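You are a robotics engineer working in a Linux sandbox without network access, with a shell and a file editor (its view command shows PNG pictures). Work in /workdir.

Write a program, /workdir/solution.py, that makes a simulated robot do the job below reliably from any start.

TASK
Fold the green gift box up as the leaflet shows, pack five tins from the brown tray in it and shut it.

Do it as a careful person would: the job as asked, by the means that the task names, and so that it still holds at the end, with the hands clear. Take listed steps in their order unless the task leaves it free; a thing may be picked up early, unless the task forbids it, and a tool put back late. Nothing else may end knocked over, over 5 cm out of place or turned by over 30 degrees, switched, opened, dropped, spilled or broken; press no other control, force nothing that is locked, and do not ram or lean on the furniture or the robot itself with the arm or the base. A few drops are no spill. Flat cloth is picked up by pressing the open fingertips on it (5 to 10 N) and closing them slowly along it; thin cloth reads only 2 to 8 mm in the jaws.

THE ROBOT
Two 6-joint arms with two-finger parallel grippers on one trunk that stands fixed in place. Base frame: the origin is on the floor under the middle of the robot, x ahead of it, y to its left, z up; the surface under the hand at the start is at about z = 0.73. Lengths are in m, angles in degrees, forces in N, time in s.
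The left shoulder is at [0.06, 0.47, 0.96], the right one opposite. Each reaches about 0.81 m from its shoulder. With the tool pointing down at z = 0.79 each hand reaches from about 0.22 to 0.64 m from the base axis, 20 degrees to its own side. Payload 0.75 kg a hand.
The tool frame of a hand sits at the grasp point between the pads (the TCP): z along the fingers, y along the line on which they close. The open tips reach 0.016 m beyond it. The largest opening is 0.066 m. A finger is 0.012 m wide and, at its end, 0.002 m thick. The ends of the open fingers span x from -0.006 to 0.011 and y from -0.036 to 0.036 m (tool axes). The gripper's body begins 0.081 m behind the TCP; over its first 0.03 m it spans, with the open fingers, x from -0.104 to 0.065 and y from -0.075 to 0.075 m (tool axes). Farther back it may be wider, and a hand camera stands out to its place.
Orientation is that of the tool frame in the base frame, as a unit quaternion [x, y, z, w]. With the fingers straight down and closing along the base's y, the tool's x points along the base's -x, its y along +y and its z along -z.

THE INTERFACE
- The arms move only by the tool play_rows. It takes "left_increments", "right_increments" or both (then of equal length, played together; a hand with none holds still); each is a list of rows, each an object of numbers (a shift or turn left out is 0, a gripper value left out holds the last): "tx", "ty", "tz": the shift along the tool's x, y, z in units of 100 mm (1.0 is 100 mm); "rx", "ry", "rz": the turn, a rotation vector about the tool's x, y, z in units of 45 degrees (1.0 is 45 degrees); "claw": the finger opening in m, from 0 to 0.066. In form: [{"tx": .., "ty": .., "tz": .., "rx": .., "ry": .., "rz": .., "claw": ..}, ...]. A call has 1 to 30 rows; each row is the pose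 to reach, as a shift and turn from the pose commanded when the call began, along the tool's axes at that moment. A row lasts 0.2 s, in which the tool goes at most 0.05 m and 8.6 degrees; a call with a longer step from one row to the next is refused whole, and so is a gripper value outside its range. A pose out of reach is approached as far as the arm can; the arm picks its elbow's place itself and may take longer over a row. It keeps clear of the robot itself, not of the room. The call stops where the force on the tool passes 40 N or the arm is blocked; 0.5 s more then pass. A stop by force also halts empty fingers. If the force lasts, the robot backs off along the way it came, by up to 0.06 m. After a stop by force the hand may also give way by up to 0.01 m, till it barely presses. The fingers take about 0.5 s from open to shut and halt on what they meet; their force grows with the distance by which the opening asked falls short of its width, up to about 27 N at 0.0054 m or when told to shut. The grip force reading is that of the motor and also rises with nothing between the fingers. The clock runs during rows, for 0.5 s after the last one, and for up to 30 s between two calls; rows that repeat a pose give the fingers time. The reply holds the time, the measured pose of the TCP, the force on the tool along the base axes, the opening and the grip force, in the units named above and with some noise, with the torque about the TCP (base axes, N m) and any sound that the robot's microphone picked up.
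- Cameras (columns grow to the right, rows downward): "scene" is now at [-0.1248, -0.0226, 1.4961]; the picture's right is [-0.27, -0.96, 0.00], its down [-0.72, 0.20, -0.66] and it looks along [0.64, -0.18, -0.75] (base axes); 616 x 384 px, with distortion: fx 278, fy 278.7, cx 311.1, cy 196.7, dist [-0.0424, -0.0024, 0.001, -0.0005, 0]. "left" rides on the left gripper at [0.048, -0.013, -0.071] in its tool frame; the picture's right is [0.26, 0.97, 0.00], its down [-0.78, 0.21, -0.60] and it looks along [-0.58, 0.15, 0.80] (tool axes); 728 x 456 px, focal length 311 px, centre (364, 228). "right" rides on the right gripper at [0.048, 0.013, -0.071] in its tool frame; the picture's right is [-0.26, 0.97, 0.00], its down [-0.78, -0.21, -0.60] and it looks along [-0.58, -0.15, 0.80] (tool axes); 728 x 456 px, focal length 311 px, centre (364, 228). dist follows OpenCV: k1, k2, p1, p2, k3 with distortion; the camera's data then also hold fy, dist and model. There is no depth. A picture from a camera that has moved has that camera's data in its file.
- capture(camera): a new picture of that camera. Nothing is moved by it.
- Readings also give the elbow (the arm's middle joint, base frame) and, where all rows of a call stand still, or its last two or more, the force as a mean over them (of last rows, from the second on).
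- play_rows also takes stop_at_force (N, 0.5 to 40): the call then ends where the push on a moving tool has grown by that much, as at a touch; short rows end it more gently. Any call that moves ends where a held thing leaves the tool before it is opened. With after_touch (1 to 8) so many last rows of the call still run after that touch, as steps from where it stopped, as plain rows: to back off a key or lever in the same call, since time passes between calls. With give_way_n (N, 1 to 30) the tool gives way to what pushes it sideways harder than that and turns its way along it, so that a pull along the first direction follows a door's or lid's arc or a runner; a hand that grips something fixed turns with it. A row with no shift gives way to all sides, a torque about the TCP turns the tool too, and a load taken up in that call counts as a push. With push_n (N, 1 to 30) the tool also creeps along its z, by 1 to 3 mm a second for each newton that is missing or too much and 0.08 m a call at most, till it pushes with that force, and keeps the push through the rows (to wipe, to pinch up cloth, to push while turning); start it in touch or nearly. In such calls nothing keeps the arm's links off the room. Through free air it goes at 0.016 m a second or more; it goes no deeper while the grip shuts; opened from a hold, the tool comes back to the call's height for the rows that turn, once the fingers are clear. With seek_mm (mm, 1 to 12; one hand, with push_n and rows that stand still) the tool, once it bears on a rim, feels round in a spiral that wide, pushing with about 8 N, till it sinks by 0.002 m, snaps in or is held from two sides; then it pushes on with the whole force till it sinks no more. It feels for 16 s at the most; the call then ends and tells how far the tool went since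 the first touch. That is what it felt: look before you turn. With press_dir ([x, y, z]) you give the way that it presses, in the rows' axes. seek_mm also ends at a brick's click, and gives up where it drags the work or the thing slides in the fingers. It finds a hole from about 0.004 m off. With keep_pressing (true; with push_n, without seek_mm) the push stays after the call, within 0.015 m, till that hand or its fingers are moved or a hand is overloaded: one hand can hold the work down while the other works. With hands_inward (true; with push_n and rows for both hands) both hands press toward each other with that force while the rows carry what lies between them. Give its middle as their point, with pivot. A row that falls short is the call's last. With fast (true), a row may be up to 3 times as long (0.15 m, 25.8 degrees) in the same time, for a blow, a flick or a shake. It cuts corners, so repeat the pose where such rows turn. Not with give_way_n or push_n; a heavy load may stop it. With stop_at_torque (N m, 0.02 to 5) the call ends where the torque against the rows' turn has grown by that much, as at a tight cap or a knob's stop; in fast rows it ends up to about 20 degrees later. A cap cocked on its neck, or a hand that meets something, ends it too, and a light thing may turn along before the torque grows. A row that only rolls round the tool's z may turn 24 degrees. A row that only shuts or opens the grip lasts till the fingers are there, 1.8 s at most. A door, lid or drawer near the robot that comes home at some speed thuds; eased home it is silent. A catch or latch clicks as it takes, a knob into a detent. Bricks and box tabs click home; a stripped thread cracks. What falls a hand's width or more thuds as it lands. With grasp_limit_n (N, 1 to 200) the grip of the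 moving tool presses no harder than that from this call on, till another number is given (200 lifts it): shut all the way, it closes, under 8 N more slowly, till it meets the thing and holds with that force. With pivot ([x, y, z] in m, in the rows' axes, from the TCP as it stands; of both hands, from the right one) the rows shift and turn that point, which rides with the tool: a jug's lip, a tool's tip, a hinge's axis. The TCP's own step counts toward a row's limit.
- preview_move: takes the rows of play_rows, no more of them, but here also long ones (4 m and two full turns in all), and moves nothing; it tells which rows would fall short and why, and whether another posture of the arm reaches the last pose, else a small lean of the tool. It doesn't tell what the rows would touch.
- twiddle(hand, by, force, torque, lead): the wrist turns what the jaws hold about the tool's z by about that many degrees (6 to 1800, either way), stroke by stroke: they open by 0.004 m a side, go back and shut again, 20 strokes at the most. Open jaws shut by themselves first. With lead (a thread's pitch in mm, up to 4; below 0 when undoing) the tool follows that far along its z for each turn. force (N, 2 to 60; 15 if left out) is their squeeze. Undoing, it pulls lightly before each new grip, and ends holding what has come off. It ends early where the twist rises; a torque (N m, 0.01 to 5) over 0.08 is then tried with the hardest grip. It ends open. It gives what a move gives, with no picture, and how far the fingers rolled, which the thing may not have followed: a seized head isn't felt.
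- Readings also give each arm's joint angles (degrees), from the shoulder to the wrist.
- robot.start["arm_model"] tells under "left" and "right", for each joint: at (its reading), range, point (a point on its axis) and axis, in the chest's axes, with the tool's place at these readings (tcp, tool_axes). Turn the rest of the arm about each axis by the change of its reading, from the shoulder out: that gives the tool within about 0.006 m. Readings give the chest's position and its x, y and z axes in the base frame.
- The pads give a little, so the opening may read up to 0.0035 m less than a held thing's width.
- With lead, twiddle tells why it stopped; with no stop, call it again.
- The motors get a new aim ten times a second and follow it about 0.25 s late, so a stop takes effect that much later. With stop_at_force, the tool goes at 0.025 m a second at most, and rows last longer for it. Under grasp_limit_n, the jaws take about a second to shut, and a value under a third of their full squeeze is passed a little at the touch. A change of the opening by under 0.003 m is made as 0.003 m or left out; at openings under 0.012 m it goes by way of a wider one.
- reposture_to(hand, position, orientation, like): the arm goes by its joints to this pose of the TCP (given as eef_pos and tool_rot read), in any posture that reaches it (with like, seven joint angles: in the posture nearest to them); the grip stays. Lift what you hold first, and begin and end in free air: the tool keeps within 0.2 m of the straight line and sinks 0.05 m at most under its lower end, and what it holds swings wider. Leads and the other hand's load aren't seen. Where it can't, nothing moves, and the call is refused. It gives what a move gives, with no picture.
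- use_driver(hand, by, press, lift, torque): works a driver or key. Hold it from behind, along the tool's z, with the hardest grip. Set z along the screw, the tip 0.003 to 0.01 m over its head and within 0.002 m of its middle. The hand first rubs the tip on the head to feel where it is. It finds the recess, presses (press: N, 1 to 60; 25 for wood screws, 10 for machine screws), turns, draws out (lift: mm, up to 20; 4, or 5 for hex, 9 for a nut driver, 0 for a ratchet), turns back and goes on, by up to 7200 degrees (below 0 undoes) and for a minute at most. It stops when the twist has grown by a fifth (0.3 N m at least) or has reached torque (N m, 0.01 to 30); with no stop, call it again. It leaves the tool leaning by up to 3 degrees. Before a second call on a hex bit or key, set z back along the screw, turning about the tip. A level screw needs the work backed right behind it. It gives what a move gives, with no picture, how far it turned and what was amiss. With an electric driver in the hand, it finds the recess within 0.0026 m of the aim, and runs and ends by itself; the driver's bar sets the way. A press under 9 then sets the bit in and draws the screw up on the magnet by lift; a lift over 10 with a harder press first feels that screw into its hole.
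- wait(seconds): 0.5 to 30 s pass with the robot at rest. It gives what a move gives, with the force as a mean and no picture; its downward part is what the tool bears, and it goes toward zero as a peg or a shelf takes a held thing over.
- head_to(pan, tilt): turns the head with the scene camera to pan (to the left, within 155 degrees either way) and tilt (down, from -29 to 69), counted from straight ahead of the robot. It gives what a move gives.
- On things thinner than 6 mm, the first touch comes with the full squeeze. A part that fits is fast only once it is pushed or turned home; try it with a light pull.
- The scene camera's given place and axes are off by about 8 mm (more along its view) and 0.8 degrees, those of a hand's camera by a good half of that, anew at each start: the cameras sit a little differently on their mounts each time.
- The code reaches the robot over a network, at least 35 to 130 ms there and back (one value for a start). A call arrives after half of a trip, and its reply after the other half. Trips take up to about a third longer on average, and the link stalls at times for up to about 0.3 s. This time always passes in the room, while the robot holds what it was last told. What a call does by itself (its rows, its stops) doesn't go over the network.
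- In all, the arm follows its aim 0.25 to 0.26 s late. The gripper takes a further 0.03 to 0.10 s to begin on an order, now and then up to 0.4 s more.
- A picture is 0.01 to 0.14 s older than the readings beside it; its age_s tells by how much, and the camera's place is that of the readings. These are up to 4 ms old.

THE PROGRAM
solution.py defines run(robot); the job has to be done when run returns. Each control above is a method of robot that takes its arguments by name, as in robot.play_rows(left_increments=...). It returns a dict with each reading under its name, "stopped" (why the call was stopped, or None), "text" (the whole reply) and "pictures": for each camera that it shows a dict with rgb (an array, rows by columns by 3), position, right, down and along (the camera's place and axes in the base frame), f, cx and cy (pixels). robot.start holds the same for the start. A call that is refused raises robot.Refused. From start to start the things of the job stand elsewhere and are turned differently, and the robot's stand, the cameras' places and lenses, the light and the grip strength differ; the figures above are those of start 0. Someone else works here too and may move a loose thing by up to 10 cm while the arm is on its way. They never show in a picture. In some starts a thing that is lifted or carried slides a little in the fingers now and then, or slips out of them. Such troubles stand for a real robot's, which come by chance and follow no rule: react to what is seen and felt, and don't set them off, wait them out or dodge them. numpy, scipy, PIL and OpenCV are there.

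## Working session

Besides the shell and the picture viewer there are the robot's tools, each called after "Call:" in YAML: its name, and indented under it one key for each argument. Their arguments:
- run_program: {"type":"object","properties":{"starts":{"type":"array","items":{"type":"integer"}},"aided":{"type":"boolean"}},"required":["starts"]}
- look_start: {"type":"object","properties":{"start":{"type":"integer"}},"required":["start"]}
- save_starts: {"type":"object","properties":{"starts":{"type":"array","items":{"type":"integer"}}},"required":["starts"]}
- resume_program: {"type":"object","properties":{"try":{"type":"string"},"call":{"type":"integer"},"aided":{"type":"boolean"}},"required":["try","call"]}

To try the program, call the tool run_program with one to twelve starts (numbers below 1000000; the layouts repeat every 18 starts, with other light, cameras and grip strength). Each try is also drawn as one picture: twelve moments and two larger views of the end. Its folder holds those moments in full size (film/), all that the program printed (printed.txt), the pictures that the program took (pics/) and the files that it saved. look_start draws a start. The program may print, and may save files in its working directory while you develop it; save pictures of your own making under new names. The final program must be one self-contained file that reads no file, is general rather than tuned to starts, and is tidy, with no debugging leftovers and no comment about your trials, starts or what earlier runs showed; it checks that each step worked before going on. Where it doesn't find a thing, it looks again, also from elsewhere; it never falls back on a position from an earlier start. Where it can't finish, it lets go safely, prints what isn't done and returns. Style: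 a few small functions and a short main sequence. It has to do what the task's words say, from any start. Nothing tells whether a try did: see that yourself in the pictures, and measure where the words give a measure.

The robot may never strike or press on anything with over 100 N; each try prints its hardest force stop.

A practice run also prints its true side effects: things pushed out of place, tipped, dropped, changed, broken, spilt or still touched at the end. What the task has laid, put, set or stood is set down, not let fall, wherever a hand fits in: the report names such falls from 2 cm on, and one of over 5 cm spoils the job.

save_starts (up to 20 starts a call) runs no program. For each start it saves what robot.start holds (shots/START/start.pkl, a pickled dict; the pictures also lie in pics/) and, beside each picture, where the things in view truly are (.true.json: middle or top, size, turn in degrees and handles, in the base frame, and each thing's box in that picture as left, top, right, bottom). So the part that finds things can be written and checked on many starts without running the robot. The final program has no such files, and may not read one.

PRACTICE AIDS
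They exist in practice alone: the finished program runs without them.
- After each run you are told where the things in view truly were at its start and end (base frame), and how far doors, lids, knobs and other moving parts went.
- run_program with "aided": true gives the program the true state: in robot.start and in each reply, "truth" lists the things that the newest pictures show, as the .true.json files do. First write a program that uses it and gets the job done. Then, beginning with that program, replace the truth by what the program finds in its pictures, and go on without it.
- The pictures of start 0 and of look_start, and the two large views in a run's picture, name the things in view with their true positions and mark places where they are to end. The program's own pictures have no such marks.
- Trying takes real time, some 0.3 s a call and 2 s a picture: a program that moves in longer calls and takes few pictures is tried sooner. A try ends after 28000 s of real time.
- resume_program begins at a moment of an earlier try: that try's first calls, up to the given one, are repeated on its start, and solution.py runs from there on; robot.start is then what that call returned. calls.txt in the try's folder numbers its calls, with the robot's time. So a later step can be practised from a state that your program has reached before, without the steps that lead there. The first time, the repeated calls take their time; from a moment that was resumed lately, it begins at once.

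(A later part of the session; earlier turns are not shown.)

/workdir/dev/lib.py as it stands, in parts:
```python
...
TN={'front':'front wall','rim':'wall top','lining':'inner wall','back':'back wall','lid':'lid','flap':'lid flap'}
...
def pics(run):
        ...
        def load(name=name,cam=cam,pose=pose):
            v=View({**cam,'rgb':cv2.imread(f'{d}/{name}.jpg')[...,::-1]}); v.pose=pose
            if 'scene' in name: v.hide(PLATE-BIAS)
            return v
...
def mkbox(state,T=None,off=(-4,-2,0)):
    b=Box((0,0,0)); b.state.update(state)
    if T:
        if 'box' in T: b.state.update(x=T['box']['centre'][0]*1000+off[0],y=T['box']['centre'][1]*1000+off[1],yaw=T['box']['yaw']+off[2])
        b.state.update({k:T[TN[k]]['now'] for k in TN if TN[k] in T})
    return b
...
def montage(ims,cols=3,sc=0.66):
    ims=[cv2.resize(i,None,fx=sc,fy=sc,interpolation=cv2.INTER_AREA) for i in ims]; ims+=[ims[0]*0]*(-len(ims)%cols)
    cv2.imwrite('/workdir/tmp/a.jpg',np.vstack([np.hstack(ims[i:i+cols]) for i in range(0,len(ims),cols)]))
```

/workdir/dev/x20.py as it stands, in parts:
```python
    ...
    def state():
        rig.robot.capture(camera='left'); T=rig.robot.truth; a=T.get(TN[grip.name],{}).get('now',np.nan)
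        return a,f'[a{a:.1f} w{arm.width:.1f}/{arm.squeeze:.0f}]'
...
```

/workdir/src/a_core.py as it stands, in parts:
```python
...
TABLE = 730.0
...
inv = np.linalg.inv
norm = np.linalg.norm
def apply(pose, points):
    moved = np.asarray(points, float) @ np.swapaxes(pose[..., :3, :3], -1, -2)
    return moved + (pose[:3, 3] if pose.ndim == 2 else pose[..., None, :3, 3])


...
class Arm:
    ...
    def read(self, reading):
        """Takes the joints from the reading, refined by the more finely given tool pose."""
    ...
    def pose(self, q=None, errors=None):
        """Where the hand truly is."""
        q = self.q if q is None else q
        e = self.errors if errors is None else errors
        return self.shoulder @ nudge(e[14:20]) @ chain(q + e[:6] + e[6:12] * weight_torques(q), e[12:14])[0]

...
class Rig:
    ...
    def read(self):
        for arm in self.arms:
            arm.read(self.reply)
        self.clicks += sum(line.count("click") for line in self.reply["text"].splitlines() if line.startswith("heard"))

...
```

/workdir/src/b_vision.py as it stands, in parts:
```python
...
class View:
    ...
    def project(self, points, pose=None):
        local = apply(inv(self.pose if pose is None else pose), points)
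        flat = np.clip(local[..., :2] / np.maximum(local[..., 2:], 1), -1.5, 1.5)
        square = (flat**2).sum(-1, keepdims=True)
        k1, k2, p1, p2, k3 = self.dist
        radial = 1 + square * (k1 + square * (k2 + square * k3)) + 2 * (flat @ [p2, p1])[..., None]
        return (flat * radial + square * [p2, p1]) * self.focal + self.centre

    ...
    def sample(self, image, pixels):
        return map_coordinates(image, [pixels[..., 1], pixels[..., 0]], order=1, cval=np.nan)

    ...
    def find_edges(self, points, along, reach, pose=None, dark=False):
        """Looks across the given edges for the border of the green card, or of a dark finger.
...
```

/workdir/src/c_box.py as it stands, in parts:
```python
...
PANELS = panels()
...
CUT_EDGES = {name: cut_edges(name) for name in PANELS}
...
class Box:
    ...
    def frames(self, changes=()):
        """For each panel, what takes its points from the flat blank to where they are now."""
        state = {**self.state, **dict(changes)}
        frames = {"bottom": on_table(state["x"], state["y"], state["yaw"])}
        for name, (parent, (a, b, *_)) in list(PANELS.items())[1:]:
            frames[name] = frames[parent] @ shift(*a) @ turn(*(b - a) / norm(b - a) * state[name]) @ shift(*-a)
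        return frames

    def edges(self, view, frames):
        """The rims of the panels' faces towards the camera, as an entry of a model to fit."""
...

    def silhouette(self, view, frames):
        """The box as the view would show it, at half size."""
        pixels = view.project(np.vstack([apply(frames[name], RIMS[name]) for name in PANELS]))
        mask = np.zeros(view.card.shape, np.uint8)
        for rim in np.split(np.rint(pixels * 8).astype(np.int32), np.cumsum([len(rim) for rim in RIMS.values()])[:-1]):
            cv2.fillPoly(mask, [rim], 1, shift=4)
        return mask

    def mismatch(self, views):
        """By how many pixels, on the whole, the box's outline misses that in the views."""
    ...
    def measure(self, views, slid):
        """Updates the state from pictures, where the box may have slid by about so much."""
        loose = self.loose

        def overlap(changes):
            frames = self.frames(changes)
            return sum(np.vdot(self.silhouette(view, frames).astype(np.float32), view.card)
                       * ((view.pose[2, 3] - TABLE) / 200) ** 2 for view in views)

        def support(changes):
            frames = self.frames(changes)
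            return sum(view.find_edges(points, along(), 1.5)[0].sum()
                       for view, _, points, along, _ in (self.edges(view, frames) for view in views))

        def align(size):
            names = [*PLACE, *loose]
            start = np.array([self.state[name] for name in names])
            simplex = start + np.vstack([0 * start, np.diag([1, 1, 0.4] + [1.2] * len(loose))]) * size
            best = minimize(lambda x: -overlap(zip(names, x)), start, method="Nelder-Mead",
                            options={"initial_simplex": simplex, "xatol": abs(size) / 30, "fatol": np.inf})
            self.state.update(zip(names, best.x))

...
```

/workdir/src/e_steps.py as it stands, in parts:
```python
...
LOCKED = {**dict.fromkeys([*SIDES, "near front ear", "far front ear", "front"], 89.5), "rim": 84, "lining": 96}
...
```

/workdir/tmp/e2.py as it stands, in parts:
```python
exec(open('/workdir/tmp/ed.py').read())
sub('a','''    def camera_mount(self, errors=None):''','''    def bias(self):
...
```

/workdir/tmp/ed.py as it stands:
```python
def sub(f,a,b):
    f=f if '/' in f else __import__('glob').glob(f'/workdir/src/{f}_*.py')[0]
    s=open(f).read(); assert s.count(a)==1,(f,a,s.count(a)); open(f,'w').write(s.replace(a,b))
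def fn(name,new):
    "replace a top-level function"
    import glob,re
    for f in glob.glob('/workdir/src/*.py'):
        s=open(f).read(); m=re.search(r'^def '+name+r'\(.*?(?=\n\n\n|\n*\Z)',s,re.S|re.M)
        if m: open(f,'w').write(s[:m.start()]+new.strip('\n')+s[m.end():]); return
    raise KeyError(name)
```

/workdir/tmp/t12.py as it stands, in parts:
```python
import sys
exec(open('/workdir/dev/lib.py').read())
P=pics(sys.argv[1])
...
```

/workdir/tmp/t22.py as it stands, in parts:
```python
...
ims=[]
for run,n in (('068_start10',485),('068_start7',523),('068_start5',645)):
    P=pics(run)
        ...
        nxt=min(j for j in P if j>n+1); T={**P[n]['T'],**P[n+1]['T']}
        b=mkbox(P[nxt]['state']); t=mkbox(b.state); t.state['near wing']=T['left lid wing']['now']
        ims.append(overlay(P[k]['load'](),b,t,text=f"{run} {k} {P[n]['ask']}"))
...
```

View /workdir/tmp/a.jpg

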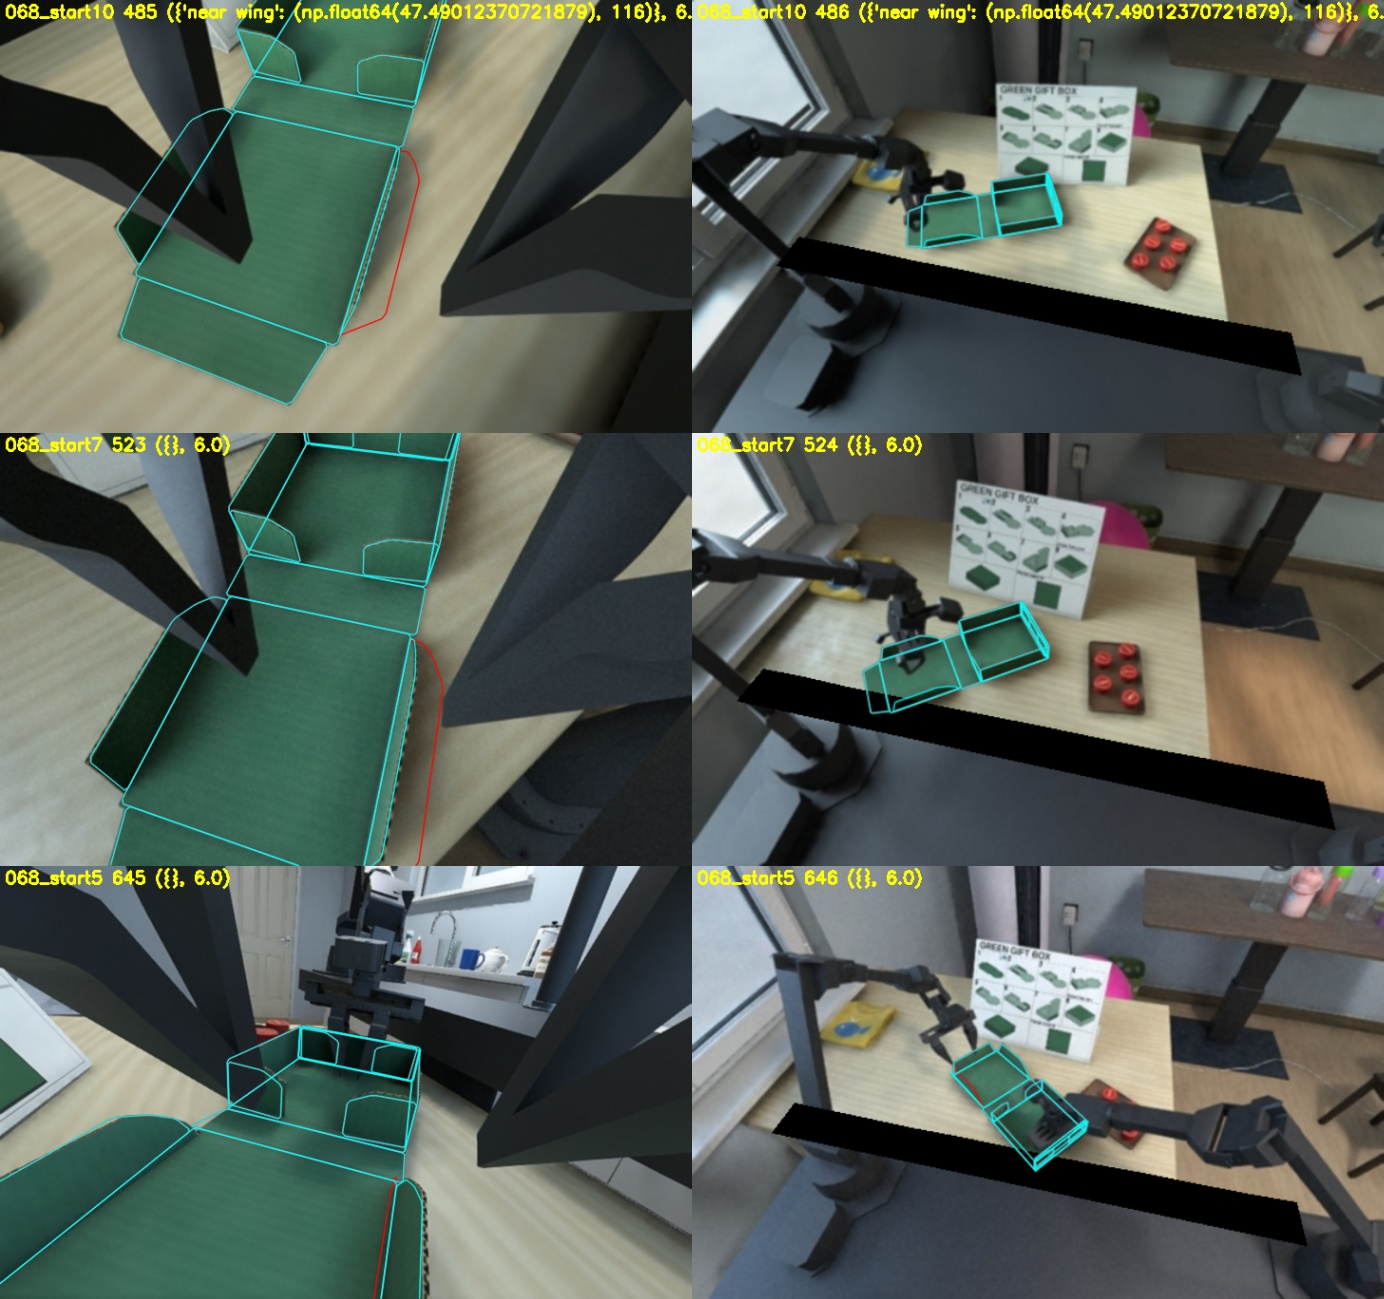

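```bash
cd /workdir && cat > tmp/t23.py <<'E'
exec(open('/workdir/dev/lib.py').read())
ims=[]
for run,n in (('068_start10',485),('068_start7',482),('068_start7',496)):
    P=pics(run); nxt=min(j for j in P if j>n+1); b=mkbox(P[nxt]['state']); vs=[P[k]['load']() for k in (n,n+1)]
    print(run,n)
    rows=[]
    for a in range(48,112,4):
        fr=b.frames({'near wing':a})
        ov=[np.vdot(b.silhouette(v,fr).astype(np.float32),v.card)*((v.pose[2,3]-TABLE)/200)**2/40 for v in vs]
        su=[]
        for v in vs:
            _,_,p,al,_=b.edges(v,fr); su.append(v.find_edges(p,al(),1.5)[0].sum())
        rows.append([a,*ov,*su])
    rows=np.array(rows); rows[:,1:]-=rows[:,1:].max(0); print(rows.T.round().astype(int))
    for v in vs:
        im=cv2.cvtColor(((v.vote+1)*127).astype(np.uint8),8)
        ims.append(cv2.resize(im[::-1,::-1] if im.shape[1]>700 else im[100:260,130:386],(728,456)))
montage(ims,2,0.6)
E
python3 tmp/t23.py; cat tmp/t12.py
```

```text
068_start10 485
[[  48   52   56   60   64   68   72   76   80   84   88   92   96  100  104  108]
 [ -45  -40  -36  -30  -24  -18  -13   -8   -5   -1    0    0    0    0    0    0]
 [  -5   -2    0    0    0    0    0    0    0    0    0    0    0    0    0    0]
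 [ -57  -57  -57  -56  -56  -56  -54  -46    0   -8 -102  -53  -57  -57  -57  -57]
 [   0    0 -114 -118 -120 -120 -120 -120 -120 -121 -121  -67  -67  -67  -67  -67]]
068_start7 482
[[  48   52   56   60   64   68   72   76   80   84   88   92   96  100  104  108]
 [ -33  -27  -21  -16  -12   -9   -7   -5   -4    0    0    0    0    0    0    0]
 [   0    0    0    0    0    0    0    0    0    0    0    0    0    0    0    0]
 [ -58  -58  -58  -58  -58  -58  -58  -57  -48    0 -109  -58  -58  -58  -58  -58]
 [  -5    0  -42  -80  -81  -81  -81  -81  -81  -82  -82  -42  -41  -42  -42  -42]]
068_start7 496
[[  48   52   56   60   64   68   72   76   80   84   88   92   96  100  104  108]
 [ -30  -25  -19  -15  -10   -7   -5   -4   -3    0   -1   -1   -1   -1   -1   -1]
 [  -1   -1    0    0    0    0    0    0    0    0    0    0    0    0    0    0]
 [ -57  -56  -56  -56  -55  -55  -53  -49    0   -6 -102  -57  -57  -57  -57  -57]
 [  -1    0 -111 -118 -120 -120 -120 -120 -120 -121 -121  -67  -67  -67  -67  -67]]
import sys
exec(open('/workdir/dev/lib.py').read())
P=pics(sys.argv[1])
for n,p in P.items():
    if int(sys.argv[2])<=n<=int(sys.argv[3]) and 'box' in p['T'] and p['state']:
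        b=p['T']['box']; s=p['state']
        print(n,p['name'][6:],b['centre'],b['yaw'],b.get('tilt'),'est',np.array([s['x'],s['y'],s['yaw']]),{k:round(p['T'][TN[k]]['now']) for k in ('front','rim','lining') if TN[k] in p['T']})
```

View /workdir/tmp/a.jpg

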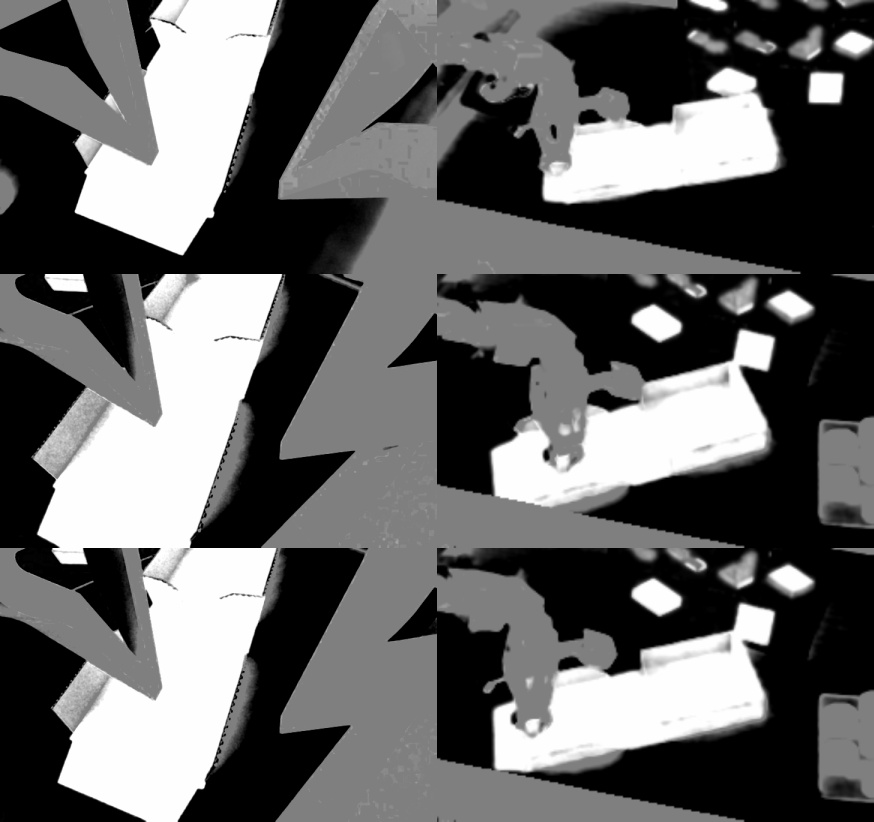

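```bash
cd /workdir && cp -r src old/src9 && python3 - <<'E'
exec(open('tmp/ed.py').read())
sub('c','''            frames = self.frames(changes)
            return sum(view.find_edges(points, along(), 1.5)[0].sum()
                       for view, _, points, along, _ in (self.edges(view, frames) for view in views))
''','''            view, _, points, along, _ = self.edges(views[0], self.frames(changes))
            return view.find_edges(points, along(), 1.5)[0].sum()
''')
sub('c','"""Updates the state from pictures, where the box may have slid by about so much."""','"""Updates the state from pictures, the closest first, where the box may have slid by about so much."""')
E
cat > tmp/reg.py <<'E'
import sys,os
os.environ['OMP_NUM_THREADS']=os.environ['OPENBLAS_NUM_THREADS']='1'
exec(open('/workdir/dev/lib.py').read())
cv2.setNumThreads(1)
def one(d):
    g=glob.glob; glob.glob=lambda p:[d]; P=pics(''); glob.glob=g; out=[]
    for n,p in P.items():
        if p['ask'] and len(p['ask'][0])==1 and 'scene' not in p['name'] and n+1 in P:
            (name,rng),=p['ask'][0].items(); T={**p['T'],**P[n+1]['T']}
            later=[j for j in P if j>n+1]
            if TN[name] not in T or not later: continue
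            b=mkbox(p['state']); b.loose=p['ask'][0]; b.locked=LOCKED if b.state['front']>85 else {}
            vs=[P[k]['load']() for k in (n,n+1)]; b.measure(vs,p['ask'][1])
            out.append((d.split('/')[-1],n,name,round(T[TN[name]]['now']),round(P[min(later)]['state'][name]),round(b.state[name]),round(b.mismatch(vs),1)))
    return out
from multiprocessing import Pool
R=sum(Pool(2).map(one,sum((glob.glob(f'/workdir/runs/{a}') for a in sys.argv[1:]),[]),1),[])
pickle.dump(R,open('/workdir/tmp/reg.pkl','wb'))
print(len(R),'old>4:',sum(abs(r[3]-r[4])>4 for r in R),'new>4:',sum(abs(r[3]-r[5])>4 for r in R))
for r in R:
    if abs(r[3]-r[5])>4: print(r)
E
time python3 tmp/reg.py '068_*'
```

```text
261 old>4: 37 new>4: 31
('068_start14', 113, 'far side', 22, 18, 16, np.float64(0.2))
('068_start14', 153, 'near side', 19, 12, 13, np.float64(0.2))
('068_start14', 479, 'far wing', 16, 13, 8, np.float64(0.3))
('068_start14', 550, 'near wing', 94, 96, 85, np.float64(0.3))
('068_start14', 571, 'flap', 24, 17, 17, np.float64(0.3))
('068_start2', 558, 'far wing', 26, 21, 18, np.float64(0.3))
('068_start2', 622, 'near wing', 92, 98, 97, np.float64(0.3))
('068_start2', 641, 'flap', 26, 21, 20, np.float64(0.8))
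('068_start11', 375, 'far wing', 15, 9, 9, np.float64(0.2))
('068_start6', 502, 'far wing', 24, 23, 16, np.float64(0.2))
('068_start4', 376, 'far wing', 26, 18, 11, np.float64(0.3))
('068_start4', 457, 'near wing', 88, 90, 78, np.float64(0.4))
('068_start0', 111, 'far side', 24, 22, 15, np.float64(0.2))
('068_start0', 448, 'far wing', 20, 17, 12, np.float64(0.4))
('068_start0', 562, 'flap', 25, 32, 33, np.float64(0.7))
('068_start13', 503, 'near wing', 96, 98, 85, np.float64(0.9))
('068_start8', 171, 'near front ear', 83, 84, 98, np.float64(0.7))
('068_start8', 402, 'far wing', 27, 19, 10, np.float64(0.2))
('068_start8', 531, 'flap', 24, 17, 16, np.float64(0.3))
('068_start7', 405, 'far wing', 16, 14, 11, np.float64(0.5))
('068_start7', 459, 'near wing', 25, 16, 18, np.float64(0.7))
('068_start7', 544, 'near wing', 85, 53, 76, np.float64(0.6))
('068_start7', 555, 'near wing', 85, 53, 77, np.float64(1.0))
('068_start7', 565, 'near wing', 85, 51, 76, np.float64(1.3))
('068_start5', 444, 'far wing', 24, 17, 16, np.float64(0.3))
('068_start5', 470, 'far wing', 82, 89, 89, np.float64(0.5))
('068_start10', 125, 'near side', 19, 14, 14, np.float64(0.3))
('068_start10', 281, 'lining', 16, 8, 10, np.float64(0.9))
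('068_start10', 393, 'far wing', 22, 19, 16, np.float64(0.2))
('068_start10', 445, 'near wing', 24, 18, 15, np.float64(1.2))
('068_start10', 535, 'flap', 25, 25, 30, np.float64(1.2))
real	1m9.267s
user	2m8.074s
sys	0m0.378s
```

```bash
cd /workdir && python3 - <<'E'
exec(open('tmp/ed.py').read())
sub('c','''            view, _, points, along, _ = self.edges(views[0], self.frames(changes))
            return view.find_edges(points, along(), 1.5)[0].sum()
''','''            """How much of the edges in the pictures the box accounts for."""
            frames, length = self.frames(changes), 0
            for view, _, points, along, _ in (self.edges(view, frames) for view in views):
                found, pixels, _ = view.find_edges(points, along(), 1.5)
                length += 1.5 * len(np.unique(pixels[found] * (view.pose[2, 3] - TABLE) // 1800, axis=0))
            return length
''')
sub('c','"""Updates the state from pictures, the closest first, where the box may have slid by about so much."""','"""Updates the state from pictures, where the box may have slid by about so much."""')
sub('/workdir/tmp/reg.py',"if abs(r[3]-r[5])>4: print(r)","if abs(r[3]-r[5])>4: print(*r,end=' | ')")
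E
time python3 tmp/reg.py '068_*'
```

```text
261 old>4: 37 new>4: 39
068_start14 153 near side 19 12 12 0.3 | 068_start14 301 lining 12 13 7 0.8 | 068_start14 331 lining 17 11 7 0.9 | 068_start2 558 far wing 26 21 20 0.3 | 068_start2 622 near wing 92 98 104 0.3 | 068_start11 468 near wing 85 85 101 0.3 | 068_start6 502 far wing 24 23 14 0.3 | 068_start6 514 far wing 89 90 94 0.5 | 068_start6 559 near wing 95 96 104 0.8 | 068_start4 376 far wing 26 18 11 0.3 | 068_start4 432 near wing 27 25 12 0.6 | 068_start4 446 near wing 88 53 99 0.8 | 068_start0 544 flap 24 26 29 1.0 | 068_start0 562 flap 25 32 34 0.7 | 068_start1 385 far wing 25 27 17 0.3 | 068_start8 402 far wing 27 19 14 0.2 | 068_start8 531 flap 24 17 15 0.3 | 068_start7 292 lining 37 36 29 0.9 | 068_start7 405 far wing 16 14 11 0.5 | 068_start7 459 near wing 25 16 13 0.7 | 068_start7 471 near wing 66 57 57 0.7 | 068_start7 482 near wing 79 54 91 0.8 | 068_start7 496 near wing 80 53 90 1.0 | 068_start7 510 near wing 83 53 91 1.3 | 068_start7 544 near wing 85 53 114 0.6 | 068_start7 580 near wing 83 51 92 0.6 | 068_start7 604 near wing 86 54 95 0.2 | 068_start7 618 near wing 86 86 94 0.3 | 068_start7 868 lid 72 78 78 8.4 | 068_start5 290 lining 2 5 7 1.1 | 068_start5 444 far wing 24 17 16 0.3 | 068_start5 470 far wing 82 89 89 0.5 | 068_start10 125 near side 19 14 12 0.3 | 068_start10 281 lining 16 8 8 1.0 | 068_start10 290 lining 50 54 40 0.9 | 068_start10 445 near wing 24 18 12 1.2 | 068_start10 471 near wing 78 53 92 0.5 | 068_start10 485 near wing 80 53 92 0.4 | 068_start10 535 flap 25 25 14 1.2 | 
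real	1m36.139s
user	2m58.744s
sys	0m0.227s
```

```bash
cd /workdir && python3 - <<'E'
exec(open('tmp/ed.py').read())
sub('c','''            """How much of the edges in the pictures the box accounts for."""
            frames, length = self.frames(changes), 0
''','''            """How much of the pictures' edges the box accounts for; the card's brown cut edge counts too."""
            frames, length = self.frames(changes), 0
''')
sub('c','''// 1800, axis=0))
''','''// 1800, axis=0))
                for name in changes:
                    length -= 1.5 * np.nansum(view.sample(view.green, view.project(apply(frames[name], CUT_EDGES[name][0]))) - 0.5)
''')
E
time python3 tmp/reg.py '068_*'
```

```text
261 old>4: 37 new>4: 53
068_start14 93 far side 8 8 31 0.5 | 068_start14 153 near side 19 12 12 0.3 | 068_start14 167 near side 66 66 57 0.9 | 068_start14 176 near side 81 81 61 1.6 | 068_start14 331 lining 17 11 7 0.9 | 068_start14 343 lining 51 50 40 1.0 | 068_start14 550 near wing 94 96 58 4.1 | 068_start2 84 far side 19 17 24 0.2 | 068_start2 142 near side 80 80 55 4.2 | 068_start2 622 near wing 92 98 60 6.8 | 068_start11 134 near side 80 80 58 6.5 | 068_start11 375 far wing 15 9 20 0.2 | 068_start11 468 near wing 85 85 52 5.7 | 068_start6 127 near side 80 81 61 8.0 | 068_start6 559 near wing 95 96 48 11.7 | 068_start4 95 near side 79 78 55 6.6 | 068_start4 432 near wing 27 25 21 0.6 | 068_start4 446 near wing 88 53 51 4.5 | 068_start4 457 near wing 88 90 53 4.0 | 068_start0 167 near side 80 80 63 7.1 | 068_start0 523 near wing 94 96 57 8.2 | 068_start13 108 near side 24 23 19 1.2 | 068_start13 124 near side 81 81 62 7.5 | 068_start13 469 near wing 26 26 17 0.3 | 068_start13 525 flap 27 24 21 0.5 | 068_start8 135 near side 79 80 57 5.4 | 068_start8 510 near wing 98 95 58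 7.6 | 068_start7 100 near side 79 78 60 5.7 | 068_start7 292 lining 37 36 29 0.9 | 068_start7 405 far wing 16 14 22 0.4 | 068_start7 459 near wing 25 16 13 0.7 | 068_start7 471 near wing 66 57 57 0.7 | 068_start7 482 near wing 79 54 54 2.7 | 068_start7 496 near wing 80 53 53 2.6 | 068_start7 510 near wing 83 53 52 2.8 | 068_start7 534 near wing 85 54 54 2.0 | 068_start7 544 near wing 85 53 54 1.6 | 068_start7 555 near wing 85 53 52 2.7 | 068_start7 565 near wing 85 51 51 3.0 | 068_start7 580 near wing 83 51 53 3.2 | 068_start7 604 near wing 86 54 54 2.1 | 068_start7 618 near wing 86 86 56 1.7 | 068_start5 176 near side 80 80 55 8.9 | 068_start5 470 far wing 82 89 89 0.5 | 068_start10 125 near side 19 14 12 0.3 | 068_start10 138 near side 67 66 57 1.8 | 068_start10 281 lining 16 8 8 1.0 | 068_start10 290 lining 50 54 40 0.9 | 068_start10 445 near wing 24 18 12 1.2 | 068_start10 457 near wing 68 56 55 2.5 | 068_start10 471 near wing 78 53 51 4.2 | 068_start10 485 near wing 80 53 52 3.7 | 068_start10 499 near wing 82 84 52 4.0 | 
real	1m39.997s
user	3m8.640s
sys	0m0.246s
```

```bash
cd /workdir && cat > tmp/reg2.py <<'E'
import sys,os
os.environ['OMP_NUM_THREADS']=os.environ['OPENBLAS_NUM_THREADS']='1'
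exec(open('/workdir/dev/lib.py').read())
cv2.setNumThreads(1)
def one(d):
    g=glob.glob; glob.glob=lambda p:[d]; P=pics(''); glob.glob=g; out=[]
    for n,p in P.items():
        if p['ask'] and len(p['ask'][0])==1 and 'scene' not in p['name'] and n+1 in P:
            (name,rng),=p['ask'][0].items(); T={**p['T'],**P[n+1]['T']}
            later=[j for j in P if j>n+1]
            if TN[name] not in T or not later: continue
            b=mkbox(P[min(later)]['state']); vs=[P[k]['load']() for k in (n,n+1)]; rows=[]
            for a in np.arange(rng[0],rng[1]+1,2):
                fr=b.frames({name:a}); row=[a]
                for v in vs:
                    _,_,pt,al,_=b.edges(v,fr); al=al(); f,px,_=v.find_edges(pt,al,1.5)
                    cut=v.sample(v.green,v.project(apply(fr[name],CUT_EDGES[name][0])))
                    eye=apply(inv(fr[name]),v.pose[:3,3])-PANELS[name][1].mean(0)
                    row+=[np.vdot(b.silhouette(v,fr).astype(np.float32),v.card)*((v.pose[2,3]-TABLE)/200)**2/40,f.sum(),
                          len(np.unique(px[f]*(v.pose[2,3]-TABLE)//1800,axis=0)),np.nansum(1-cut),eye[2]/norm(eye)]
                rows.append(row)
            out.append((d.split('/')[-1],n,name,T[TN[name]]['now'],np.array(rows)))
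    return out
from multiprocessing import Pool
R=sum(Pool(2).map(one,sum((glob.glob(f'/workdir/runs/{a}') for a in sys.argv[1:]),[]),1),[])
pickle.dump(R,open('/workdir/tmp/reg2.pkl','wb')); print(len(R))
E
time python3 tmp/reg2.py '068_*' '060_*'
cat > tmp/reg3.py <<'E'
import pickle,numpy as np,itertools
R=pickle.load(open('/workdir/tmp/reg2.pkl','rb'))
def ev(w,show=False):
    E=[]
    for run,n,name,t,r in R:
        s=r[:,[1,2,3,4,6,7,8,9]]@w; a=r[s>=s.max()-1e-9,0]; a=a[len(a)//2]; E.append((a-t,t))
        if show and abs(a-t)>5: print(run[2:],n,name,round(t),round(a),end=' | ')
    E=np.array(E); hi=E[:,1]>45
    return (abs(E[hi,0])>4).sum(),(abs(E[hi,0])>8).sum(),(abs(E[~hi,0])>4).sum(),(abs(E[~hi,0])>8).sum()
print('old',ev([1,1,0,0,1,1,0,0]))
res=[]
for s,d,c,oh,sh,dh in itertools.product((0,0.5,1),(0,1.5),(0,0.5,1,2),(1,3),(0,0.15,0.3),(0,0.7,1.5)):
    w=[1,s,d,c,oh,sh,dh,0]; e=ev(w); res.append((e[0]*2+e[1]*4+e[2]*0.5+e[3],w,e))
res.sort(key=lambda r:r[0])
for r in res[:14]: print(r[0],r[1],*r[2])
ev(res[0][1],True)
E
python3 tmp/reg3.py
```

```text
451
old (np.int64(49), np.int64(31), np.int64(70), np.int64(21))
144.0 [1, 0.5, 1.5, 0.5, 1, 0.15, 0, 0] 21 15 66 9
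144.5 [1, 1, 1.5, 0.5, 3, 0, 0, 0] 22 14 69 10
145.0 [1, 0.5, 1.5, 0.5, 3, 0, 0, 0] 21 14 70 12
145.5 [1, 0.5, 1.5, 0.5, 1, 0, 0, 0] 23 14 67 10
146.0 [1, 1, 1.5, 0.5, 3, 0.3, 0, 0] 20 15 70 11
146.5 [1, 1, 1.5, 0.5, 1, 0.3, 0, 0] 22 15 67 9
146.5 [1, 1, 1.5, 0.5, 3, 0.15, 0, 0] 21 15 69 10
147.0 [1, 0.5, 1.5, 0.5, 1, 0.3, 0, 0] 22 15 68 9
147.5 [1, 1, 1.5, 0.5, 1, 0, 0, 0] 23 14 69 11
148.5 [1, 0.5, 1.5, 1, 3, 0, 0, 0] 23 14 73 10
148.5 [1, 1, 1.5, 0.5, 3, 0, 0.7, 0] 20 15 75 11
149.0 [1, 0, 1.5, 0.5, 1, 0, 0, 0] 23 14 74 10
149.0 [1, 0.5, 1.5, 0.5, 3, 0.15, 0, 0] 21 15 70 12
149.0 [1, 1, 1.5, 0.5, 3, 0.15, 0.7, 0] 20 15 74 12
8_start14 126 far side 80 116 | 8_start2 641 flap 26 20 | 8_start11 81 far side 19 24 | 8_start11 375 far wing 15 24 | 8_start11 425 near wing 26 20 | 8_start6 84 far side 21 26 | 8_start4 263 lining 33 28 | 8_start4 432 near wing 27 20 | 8_start0 124 far side 80 116 | 8_start0 724 lid 73 66 | 8_start1 464 flap 27 18 | 8_start13 93 near side 5 12 | 8_start13 108 near side 24 18 | 8_start8 402 far wing 27 18 | 8_start7 405 far wing 16 10 | 8_start7 459 near wing 25 12 | 8_start7 471 near wing 66 56 | 8_start7 544 near wing 85 76 | 8_start7 555 near wing 85 77 | 8_start7 565 near wing 85 75 | 8_start7 868 lid 72 66 | 8_start5 122 far side 28 20 | 8_start5 290 lining 2 12 | 8_start5 424 far wing 6 14 | 8_start5 444 far wing 24 12 | 8_start5 470 far wing 82 88 | 8_start10 98 far side 80 115 | 8_start10 445 near wing 24 10 | 8_start10 535 flap 25 20 | 8_start10 551 flap 81 51 | 0_start1 113 far side 0 6 | 0_start1 720 lid 105 68 | 0_start1 753 lid 97 70 | 0_start1 786 lid 96 70 | 0_start1 823 lid 98 70 | 0_start1 856 lid 96 70 | 0_start1 889 lid 96 70 | 0_start1 922 lid 97 72 | 0_start14 405 lining 10 16 | 0_start14 555 far wing 0 6 | 0_start14 612 far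 wing 0 6 | 0_start14 689 far wing 0 6 | 0_start14 774 far wing 0 6 | 0_start17 298 lining 9 15 | 0_start17 441 far wing 0 6 | 0_start17 453 far wing 0 6 | 0_start17 481 far wing 1 6 | 0_start17 493 far wing 1 6 | 0_start17 638 flap 25 32 | 0_start17 835 lid 93 62 | 0_start3 120 near side 0 6 | 0_start3 588 near wing 0 6 | 0_start3 601 near wing 1 6 | 0_start3 824 lid 71 64 | 0_start5 88 far side 1 6 | 0_start5 279 lining 10 18 | 0_start5 417 far wing 0 6 | 0_start5 432 far wing 0 6 | 0_start5 445 far wing 0 6 | 0_start5 457 far wing 0 6 | 0_start5 469 far wing 0 6 | 0_start5 482 far wing 0 6 | 0_start5 497 far wing 0 6 | 0_start5 509 far wing 0 6 | 0_start5 521 far wing 0 6 | 0_start5 534 far wing 1 6 | 0_start12 269 lining 11 18 | 
real	1m22.117s
user	2m39.838s
sys	0m0.474s
```

```bash
cd /workdir && cat > tmp/t24.py <<'E'
exec(open('/workdir/dev/lib.py').read())
R={(r[0],r[1]):r for r in pickle.load(open('/workdir/tmp/reg2.pkl','rb'))}
ims=[]
for run,n in (('068_start7',544),('068_start14',550),('068_start13',503),('068_start7',471),('068_start5',470)):
    P=pics(run); _,_,name,t,r=R[run,n]; v=P[n]['load'](); b=mkbox(P[min(j for j in P if j>n+1)]['state'])
    im=np.ascontiguousarray(cv2.imread(glob.glob(f'/workdir/runs/{run}/v{n:04d}*')[0]))
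    px=v.project(apply(b.frames({name:t})[name],CUT_EDGES[name][0])); x,y=np.clip(px[len(px)//3],(70,100),(658,356)).astype(int)
    im=cv2.resize(im[y-100:y+100,x-60:x+60],None,fx=2.6,fy=2.6,interpolation=cv2.INTER_CUBIC)
    for p in px[::3]: cv2.circle(im,tuple(((p-[x-60,y-100]+0.5)*2.6).astype(int)),1,(0,0,255),-1)
    ims.append(im); k=abs(r[:,0]-t)<14; print(run,n,name,t); print((r[k][:,:5]-np.r_[0,r[k][:,1:5].min(0)]).T.round().astype(int))
cv2.imwrite('/workdir/tmp/a.jpg',np.hstack(ims))
E
python3 tmp/t24.py
```

```text
068_start7 544 near wing 85.0
[[72 74 76 78 80 82 84 86 88 90 92 94 96 98]
 [ 0  0  0  1  1  1  1  1  1  1  1  1  1  1]
 [50 85 90 46  0  0 39 45 45 55 47 46 46 46]
 [30 33 32 30  0  0 25 28 28 33 31 30 30 30]
 [58 58 58 47 21 19 48 58 56 18  9  4  2  0]]
068_start14 550 near wing 94.3
[[ 82  84  86  88  90  92  94  96  98 100 102 104 106 108]
 [  0   4   7   9   9   9   9   9   9   9   9   9   9   9]
 [ 59  98  96   0   0  70  83  86  79  46  46  45  45  45]
 [ 24  24  25   0   1  36  40  43  41  22  22  22  22  22]
 [ 57  56  56  43   9  18  47  53  53  16   6   2   1   0]]
068_start13 503 near wing 96.2
[[ 82  84  86  88  90  92  94  96  98 100 102 104 106 108]
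 [  0   3   8   9   9   9   9   9   9   9   9   9   9   9]
 [ 60  84  86   0  45  46  61  80  83  72  48  43  39  39]
 [ 28  28  28   0  27  28  34  51  52  47  28  27  27  27]
 [ 47  46  44   6   0   0   6  37  45  22   6   4   2   1]]
068_start7 471 near wing 66.3
[[54 56 58 60 62 64 66 68 70 72 74 76 78 80]
 [14 15 17 18 19 21 21 21 19 16 12  9  3  0]
 [ 6  9  7  8  7  4  5  4  2  2  1  2  0  0]
 [ 3  4  3  4  3  2  4  3  1  0  0  1  0  0]
 [46 46 46 45 44 42 36 14  8  7  2  0  0  0]]
068_start5 470 far wing 82.4
[[70 72 74 76 78 80 82 84 86 88 90 92 94 96]
 [ 0  3  7 11 14 18 22 25 29 32 34 36 36 36]
 [ 0  0  0  0  0  0  0  0 19 49  1  0  0  0]
 [ 0  0  0  0  0  0  0  0  1  2  1  0  0  0]
 [49 48 48 48 47 46 45 45 48 49 47 15  4  0]]
```

View /workdir/tmp/a.jpg

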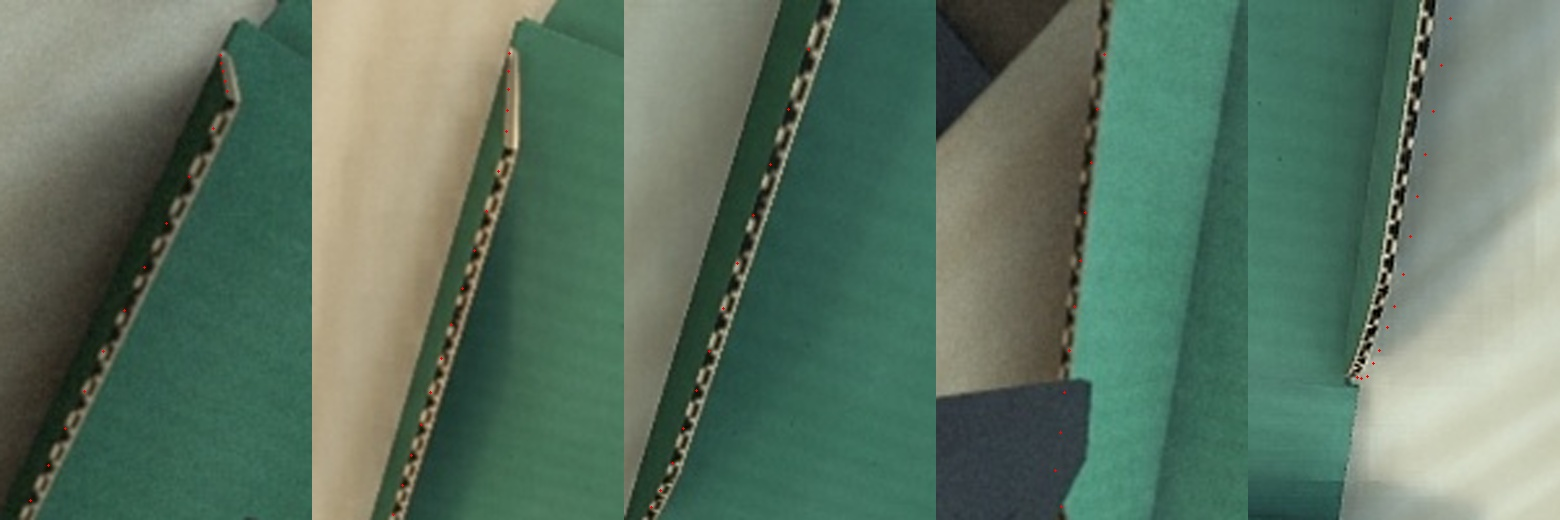

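```bash
cd /workdir && python3 - <<'E'
exec(open('tmp/ed.py').read())
sub('/workdir/tmp/reg2.py',"cut=v.sample(v.green,v.project(apply(fr[name],CUT_EDGES[name][0])))","cut=1-(abs(np.diff(np.log(10+v.sample(v.rgb[...,0],v.project(apply(fr[name],CUT_EDGES[name][0])))),2))/0.3-0.3).clip(0,1)")
sub('/workdir/tmp/reg3.py',"R=pickle.load(open('/workdir/tmp/reg2.pkl','rb'))","R=[r for r in pickle.load(open('/workdir/tmp/reg2.pkl','rb')) if r[4][0,0]-1<=r[3]<=r[4][-1,0]+2]")
sub('/workdir/tmp/reg3.py',"(0,0.15,0.3)","(0,0.15,0.3,0.5,1)")
sub('/workdir/tmp/reg3.py',"w=[1,s,d,c,oh,sh,dh,0]","w=[1,s,d,c,oh,sh,dh,0]")
sub('/workdir/tmp/reg3.py',"(0,0.5,1,2)","(0.5,1,2,4)")
E
python3 tmp/reg2.py '068_*' '060_*'; python3 tmp/reg3.py
```

```text
451
old (np.int64(41), np.int64(23), np.int64(69), np.int64(20))
81.5 [1, 1, 1.5, 2, 1, 0.15, 1.5, 0] 11 4 57 15
83.5 [1, 1, 0, 2, 1, 0, 1.5, 0] 15 4 53 11
84.0 [1, 1, 0, 2, 1, 0.3, 1.5, 0] 13 5 54 11
84.5 [1, 1, 1.5, 2, 1, 0.3, 0.7, 0] 12 4 59 15
85.0 [1, 1, 1.5, 2, 1, 0, 1.5, 0] 13 4 56 15
85.5 [1, 0.5, 1.5, 1, 1, 0, 0.7, 0] 11 4 65 15
85.5 [1, 1, 1.5, 2, 1, 0, 0.7, 0] 13 4 59 14
86.0 [1, 1, 0, 2, 1, 0.15, 1.5, 0] 13 5 54 13
86.0 [1, 1, 1.5, 2, 1, 0.15, 0.7, 0] 13 4 60 14
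86.0 [1, 1, 1.5, 2, 1, 0.5, 0.7, 0] 13 4 58 15
86.5 [1, 1, 1.5, 2, 1, 0.3, 1.5, 0] 14 4 55 15
87.5 [1, 0.5, 1.5, 2, 1, 0.15, 0.7, 0] 12 4 61 17
88.5 [1, 0.5, 1.5, 2, 1, 0, 1.5, 0] 13 4 57 18
89.0 [1, 0.5, 1.5, 2, 1, 0.3, 1.5, 0] 12 5 56 17
8_start14 126 far side 80 116 | 8_start14 153 near side 19 12 | 8_start14 331 lining 17 7 | 8_start14 479 far wing 16 8 | 8_start14 571 flap 24 12 | 8_start11 81 far side 19 24 | 8_start11 118 near side 20 28 | 8_start11 375 far wing 15 24 | 8_start6 113 near side 20 26 | 8_start6 502 far wing 24 18 | 8_start6 580 flap 26 18 | 8_start6 595 flap 27 36 | 8_start4 263 lining 33 28 | 8_start0 124 far side 80 116 | 8_start0 296 lining 10 16 | 8_start0 448 far wing 20 14 | 8_start0 505 near wing 27 34 | 8_start0 562 flap 25 36 | 8_start1 385 far wing 25 14 | 8_start1 464 flap 27 18 | 8_start13 93 near side 5 12 | 8_start8 123 near side 18 24 | 8_start8 531 flap 24 18 | 8_start7 405 far wing 16 10 | 8_start7 459 near wing 25 12 | 8_start5 290 lining 2 10 | 8_start5 444 far wing 24 12 | 8_start5 470 far wing 82 88 | 8_start10 85 far side 18 12 | 8_start10 98 far side 80 113 | 8_start10 125 near side 19 12 | 8_start10 445 near wing 24 10 | 8_start10 551 flap 81 51 | 0_start1 81 near side 21 28 | 0_start1 260 lining 9 14 | 0_start1 408 far wing 24 14 | 0_start14 260 near side 17 12 | 0_start14 427 lining 52 46 | 0_start9 403 far wing 23 34 | 0_start17 493 far wing 1 6 | 0_start17 638 flap 25 32 | 0_start3 520 far wing 22 34 | 0_start3 588 near wing 0 6 | 0_start3 601 near wing 1 6 | 0_start5 147 near side 20 26 | 0_start5 279 lining 10 16 | 0_start12 428 far wing 26 16 | 
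```

```bash
cd /workdir && python3 - <<'E'
exec(open('tmp/ed.py').read())
import re
s=open('src/c_box.py').read()
a=s.index('        def support(changes):'); b=s.index('        def align(size):')
s=s[:a]+'''        def support(changes):
            frames = self.frames(changes)
            return sum(self.edges_seen(view, frames) * 220 / (view.pose[2, 3] - TABLE) for view in views)

'''+s[b:]
s=s.replace('''    def silhouette(self, view, frames):''','''    def edges_seen(self, view, frames):
        """How many points of the rims lie on borders of the card, and of the loose panels' edges on its flutes."""
        _, _, points, along, _ = self.edges(view, frames)
        count = view.find_edges(points, along(), 1.5)[0].sum()
        for name in self.loose:
            shades = np.log(10 + view.sample(view.rgb[..., 0], view.project(apply(frames[name], CUT_EDGES[name][0]))))
            count += 2 * np.nansum((abs(np.diff(shades, 2)) / 0.3 - 0.3).clip(0, 1))
        return count

    def silhouette(self, view, frames):''')
open('src/c_box.py','w').write(s)
sub('/workdir/tmp/reg.py',"if TN[name] not in T or not later: continue","if TN[name] not in T or not later or not rng[0]-1<=T[TN[name]]['now']<=rng[1]+2: continue")
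E
time python3 tmp/reg.py '068_*' '060_*'
```

```text
442 old>4: 44 new>4: 30
068_start14 153 near side 19 12 12 0.3 | 068_start14 571 flap 24 17 15 0.3 | 068_start2 558 far wing 26 21 18 0.3 | 068_start2 641 flap 26 21 20 0.8 | 068_start0 111 far side 24 22 17 0.2 | 068_start0 448 far wing 20 17 27 0.4 | 068_start0 562 flap 25 32 33 0.7 | 068_start1 385 far wing 25 27 17 0.3 | 068_start13 469 near wing 26 26 19 0.3 | 068_start8 531 flap 24 17 15 0.3 | 068_start7 405 far wing 16 14 11 0.5 | 068_start7 459 near wing 25 16 18 0.7 | 068_start7 868 lid 72 78 60 14.1 | 068_start5 444 far wing 24 17 14 0.3 | 068_start5 470 far wing 82 89 89 0.5 | 068_start10 125 near side 19 14 12 0.3 | 068_start10 445 near wing 24 18 17 1.2 | 068_start10 535 flap 25 25 20 1.2 | 060_start14 217 far side 68 68 59 0.8 | 060_start14 260 near side 17 12 11 0.3 | 060_start17 621 flap 24 24 16 0.2 | 060_start17 638 flap 25 37 31 0.2 | 060_start17 802 lid 73 75 78 14.0 | 060_start3 520 far wing 22 19 16 0.3 | 060_start3 652 flap 24 23 19 0.5 | 060_start5 291 lining 53 57 58 0.9 | 060_start5 627 far wing 85 87 90 0.4 | 060_start12 280 lining 51 56 56 0.3 | 060_start12 428 far wing 26 23 21 0.2 | 060_start12 694 lid 72 74 78 6.0 | 
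real	3m8.832s
user	6m9.673s
sys	0m0.442s
```

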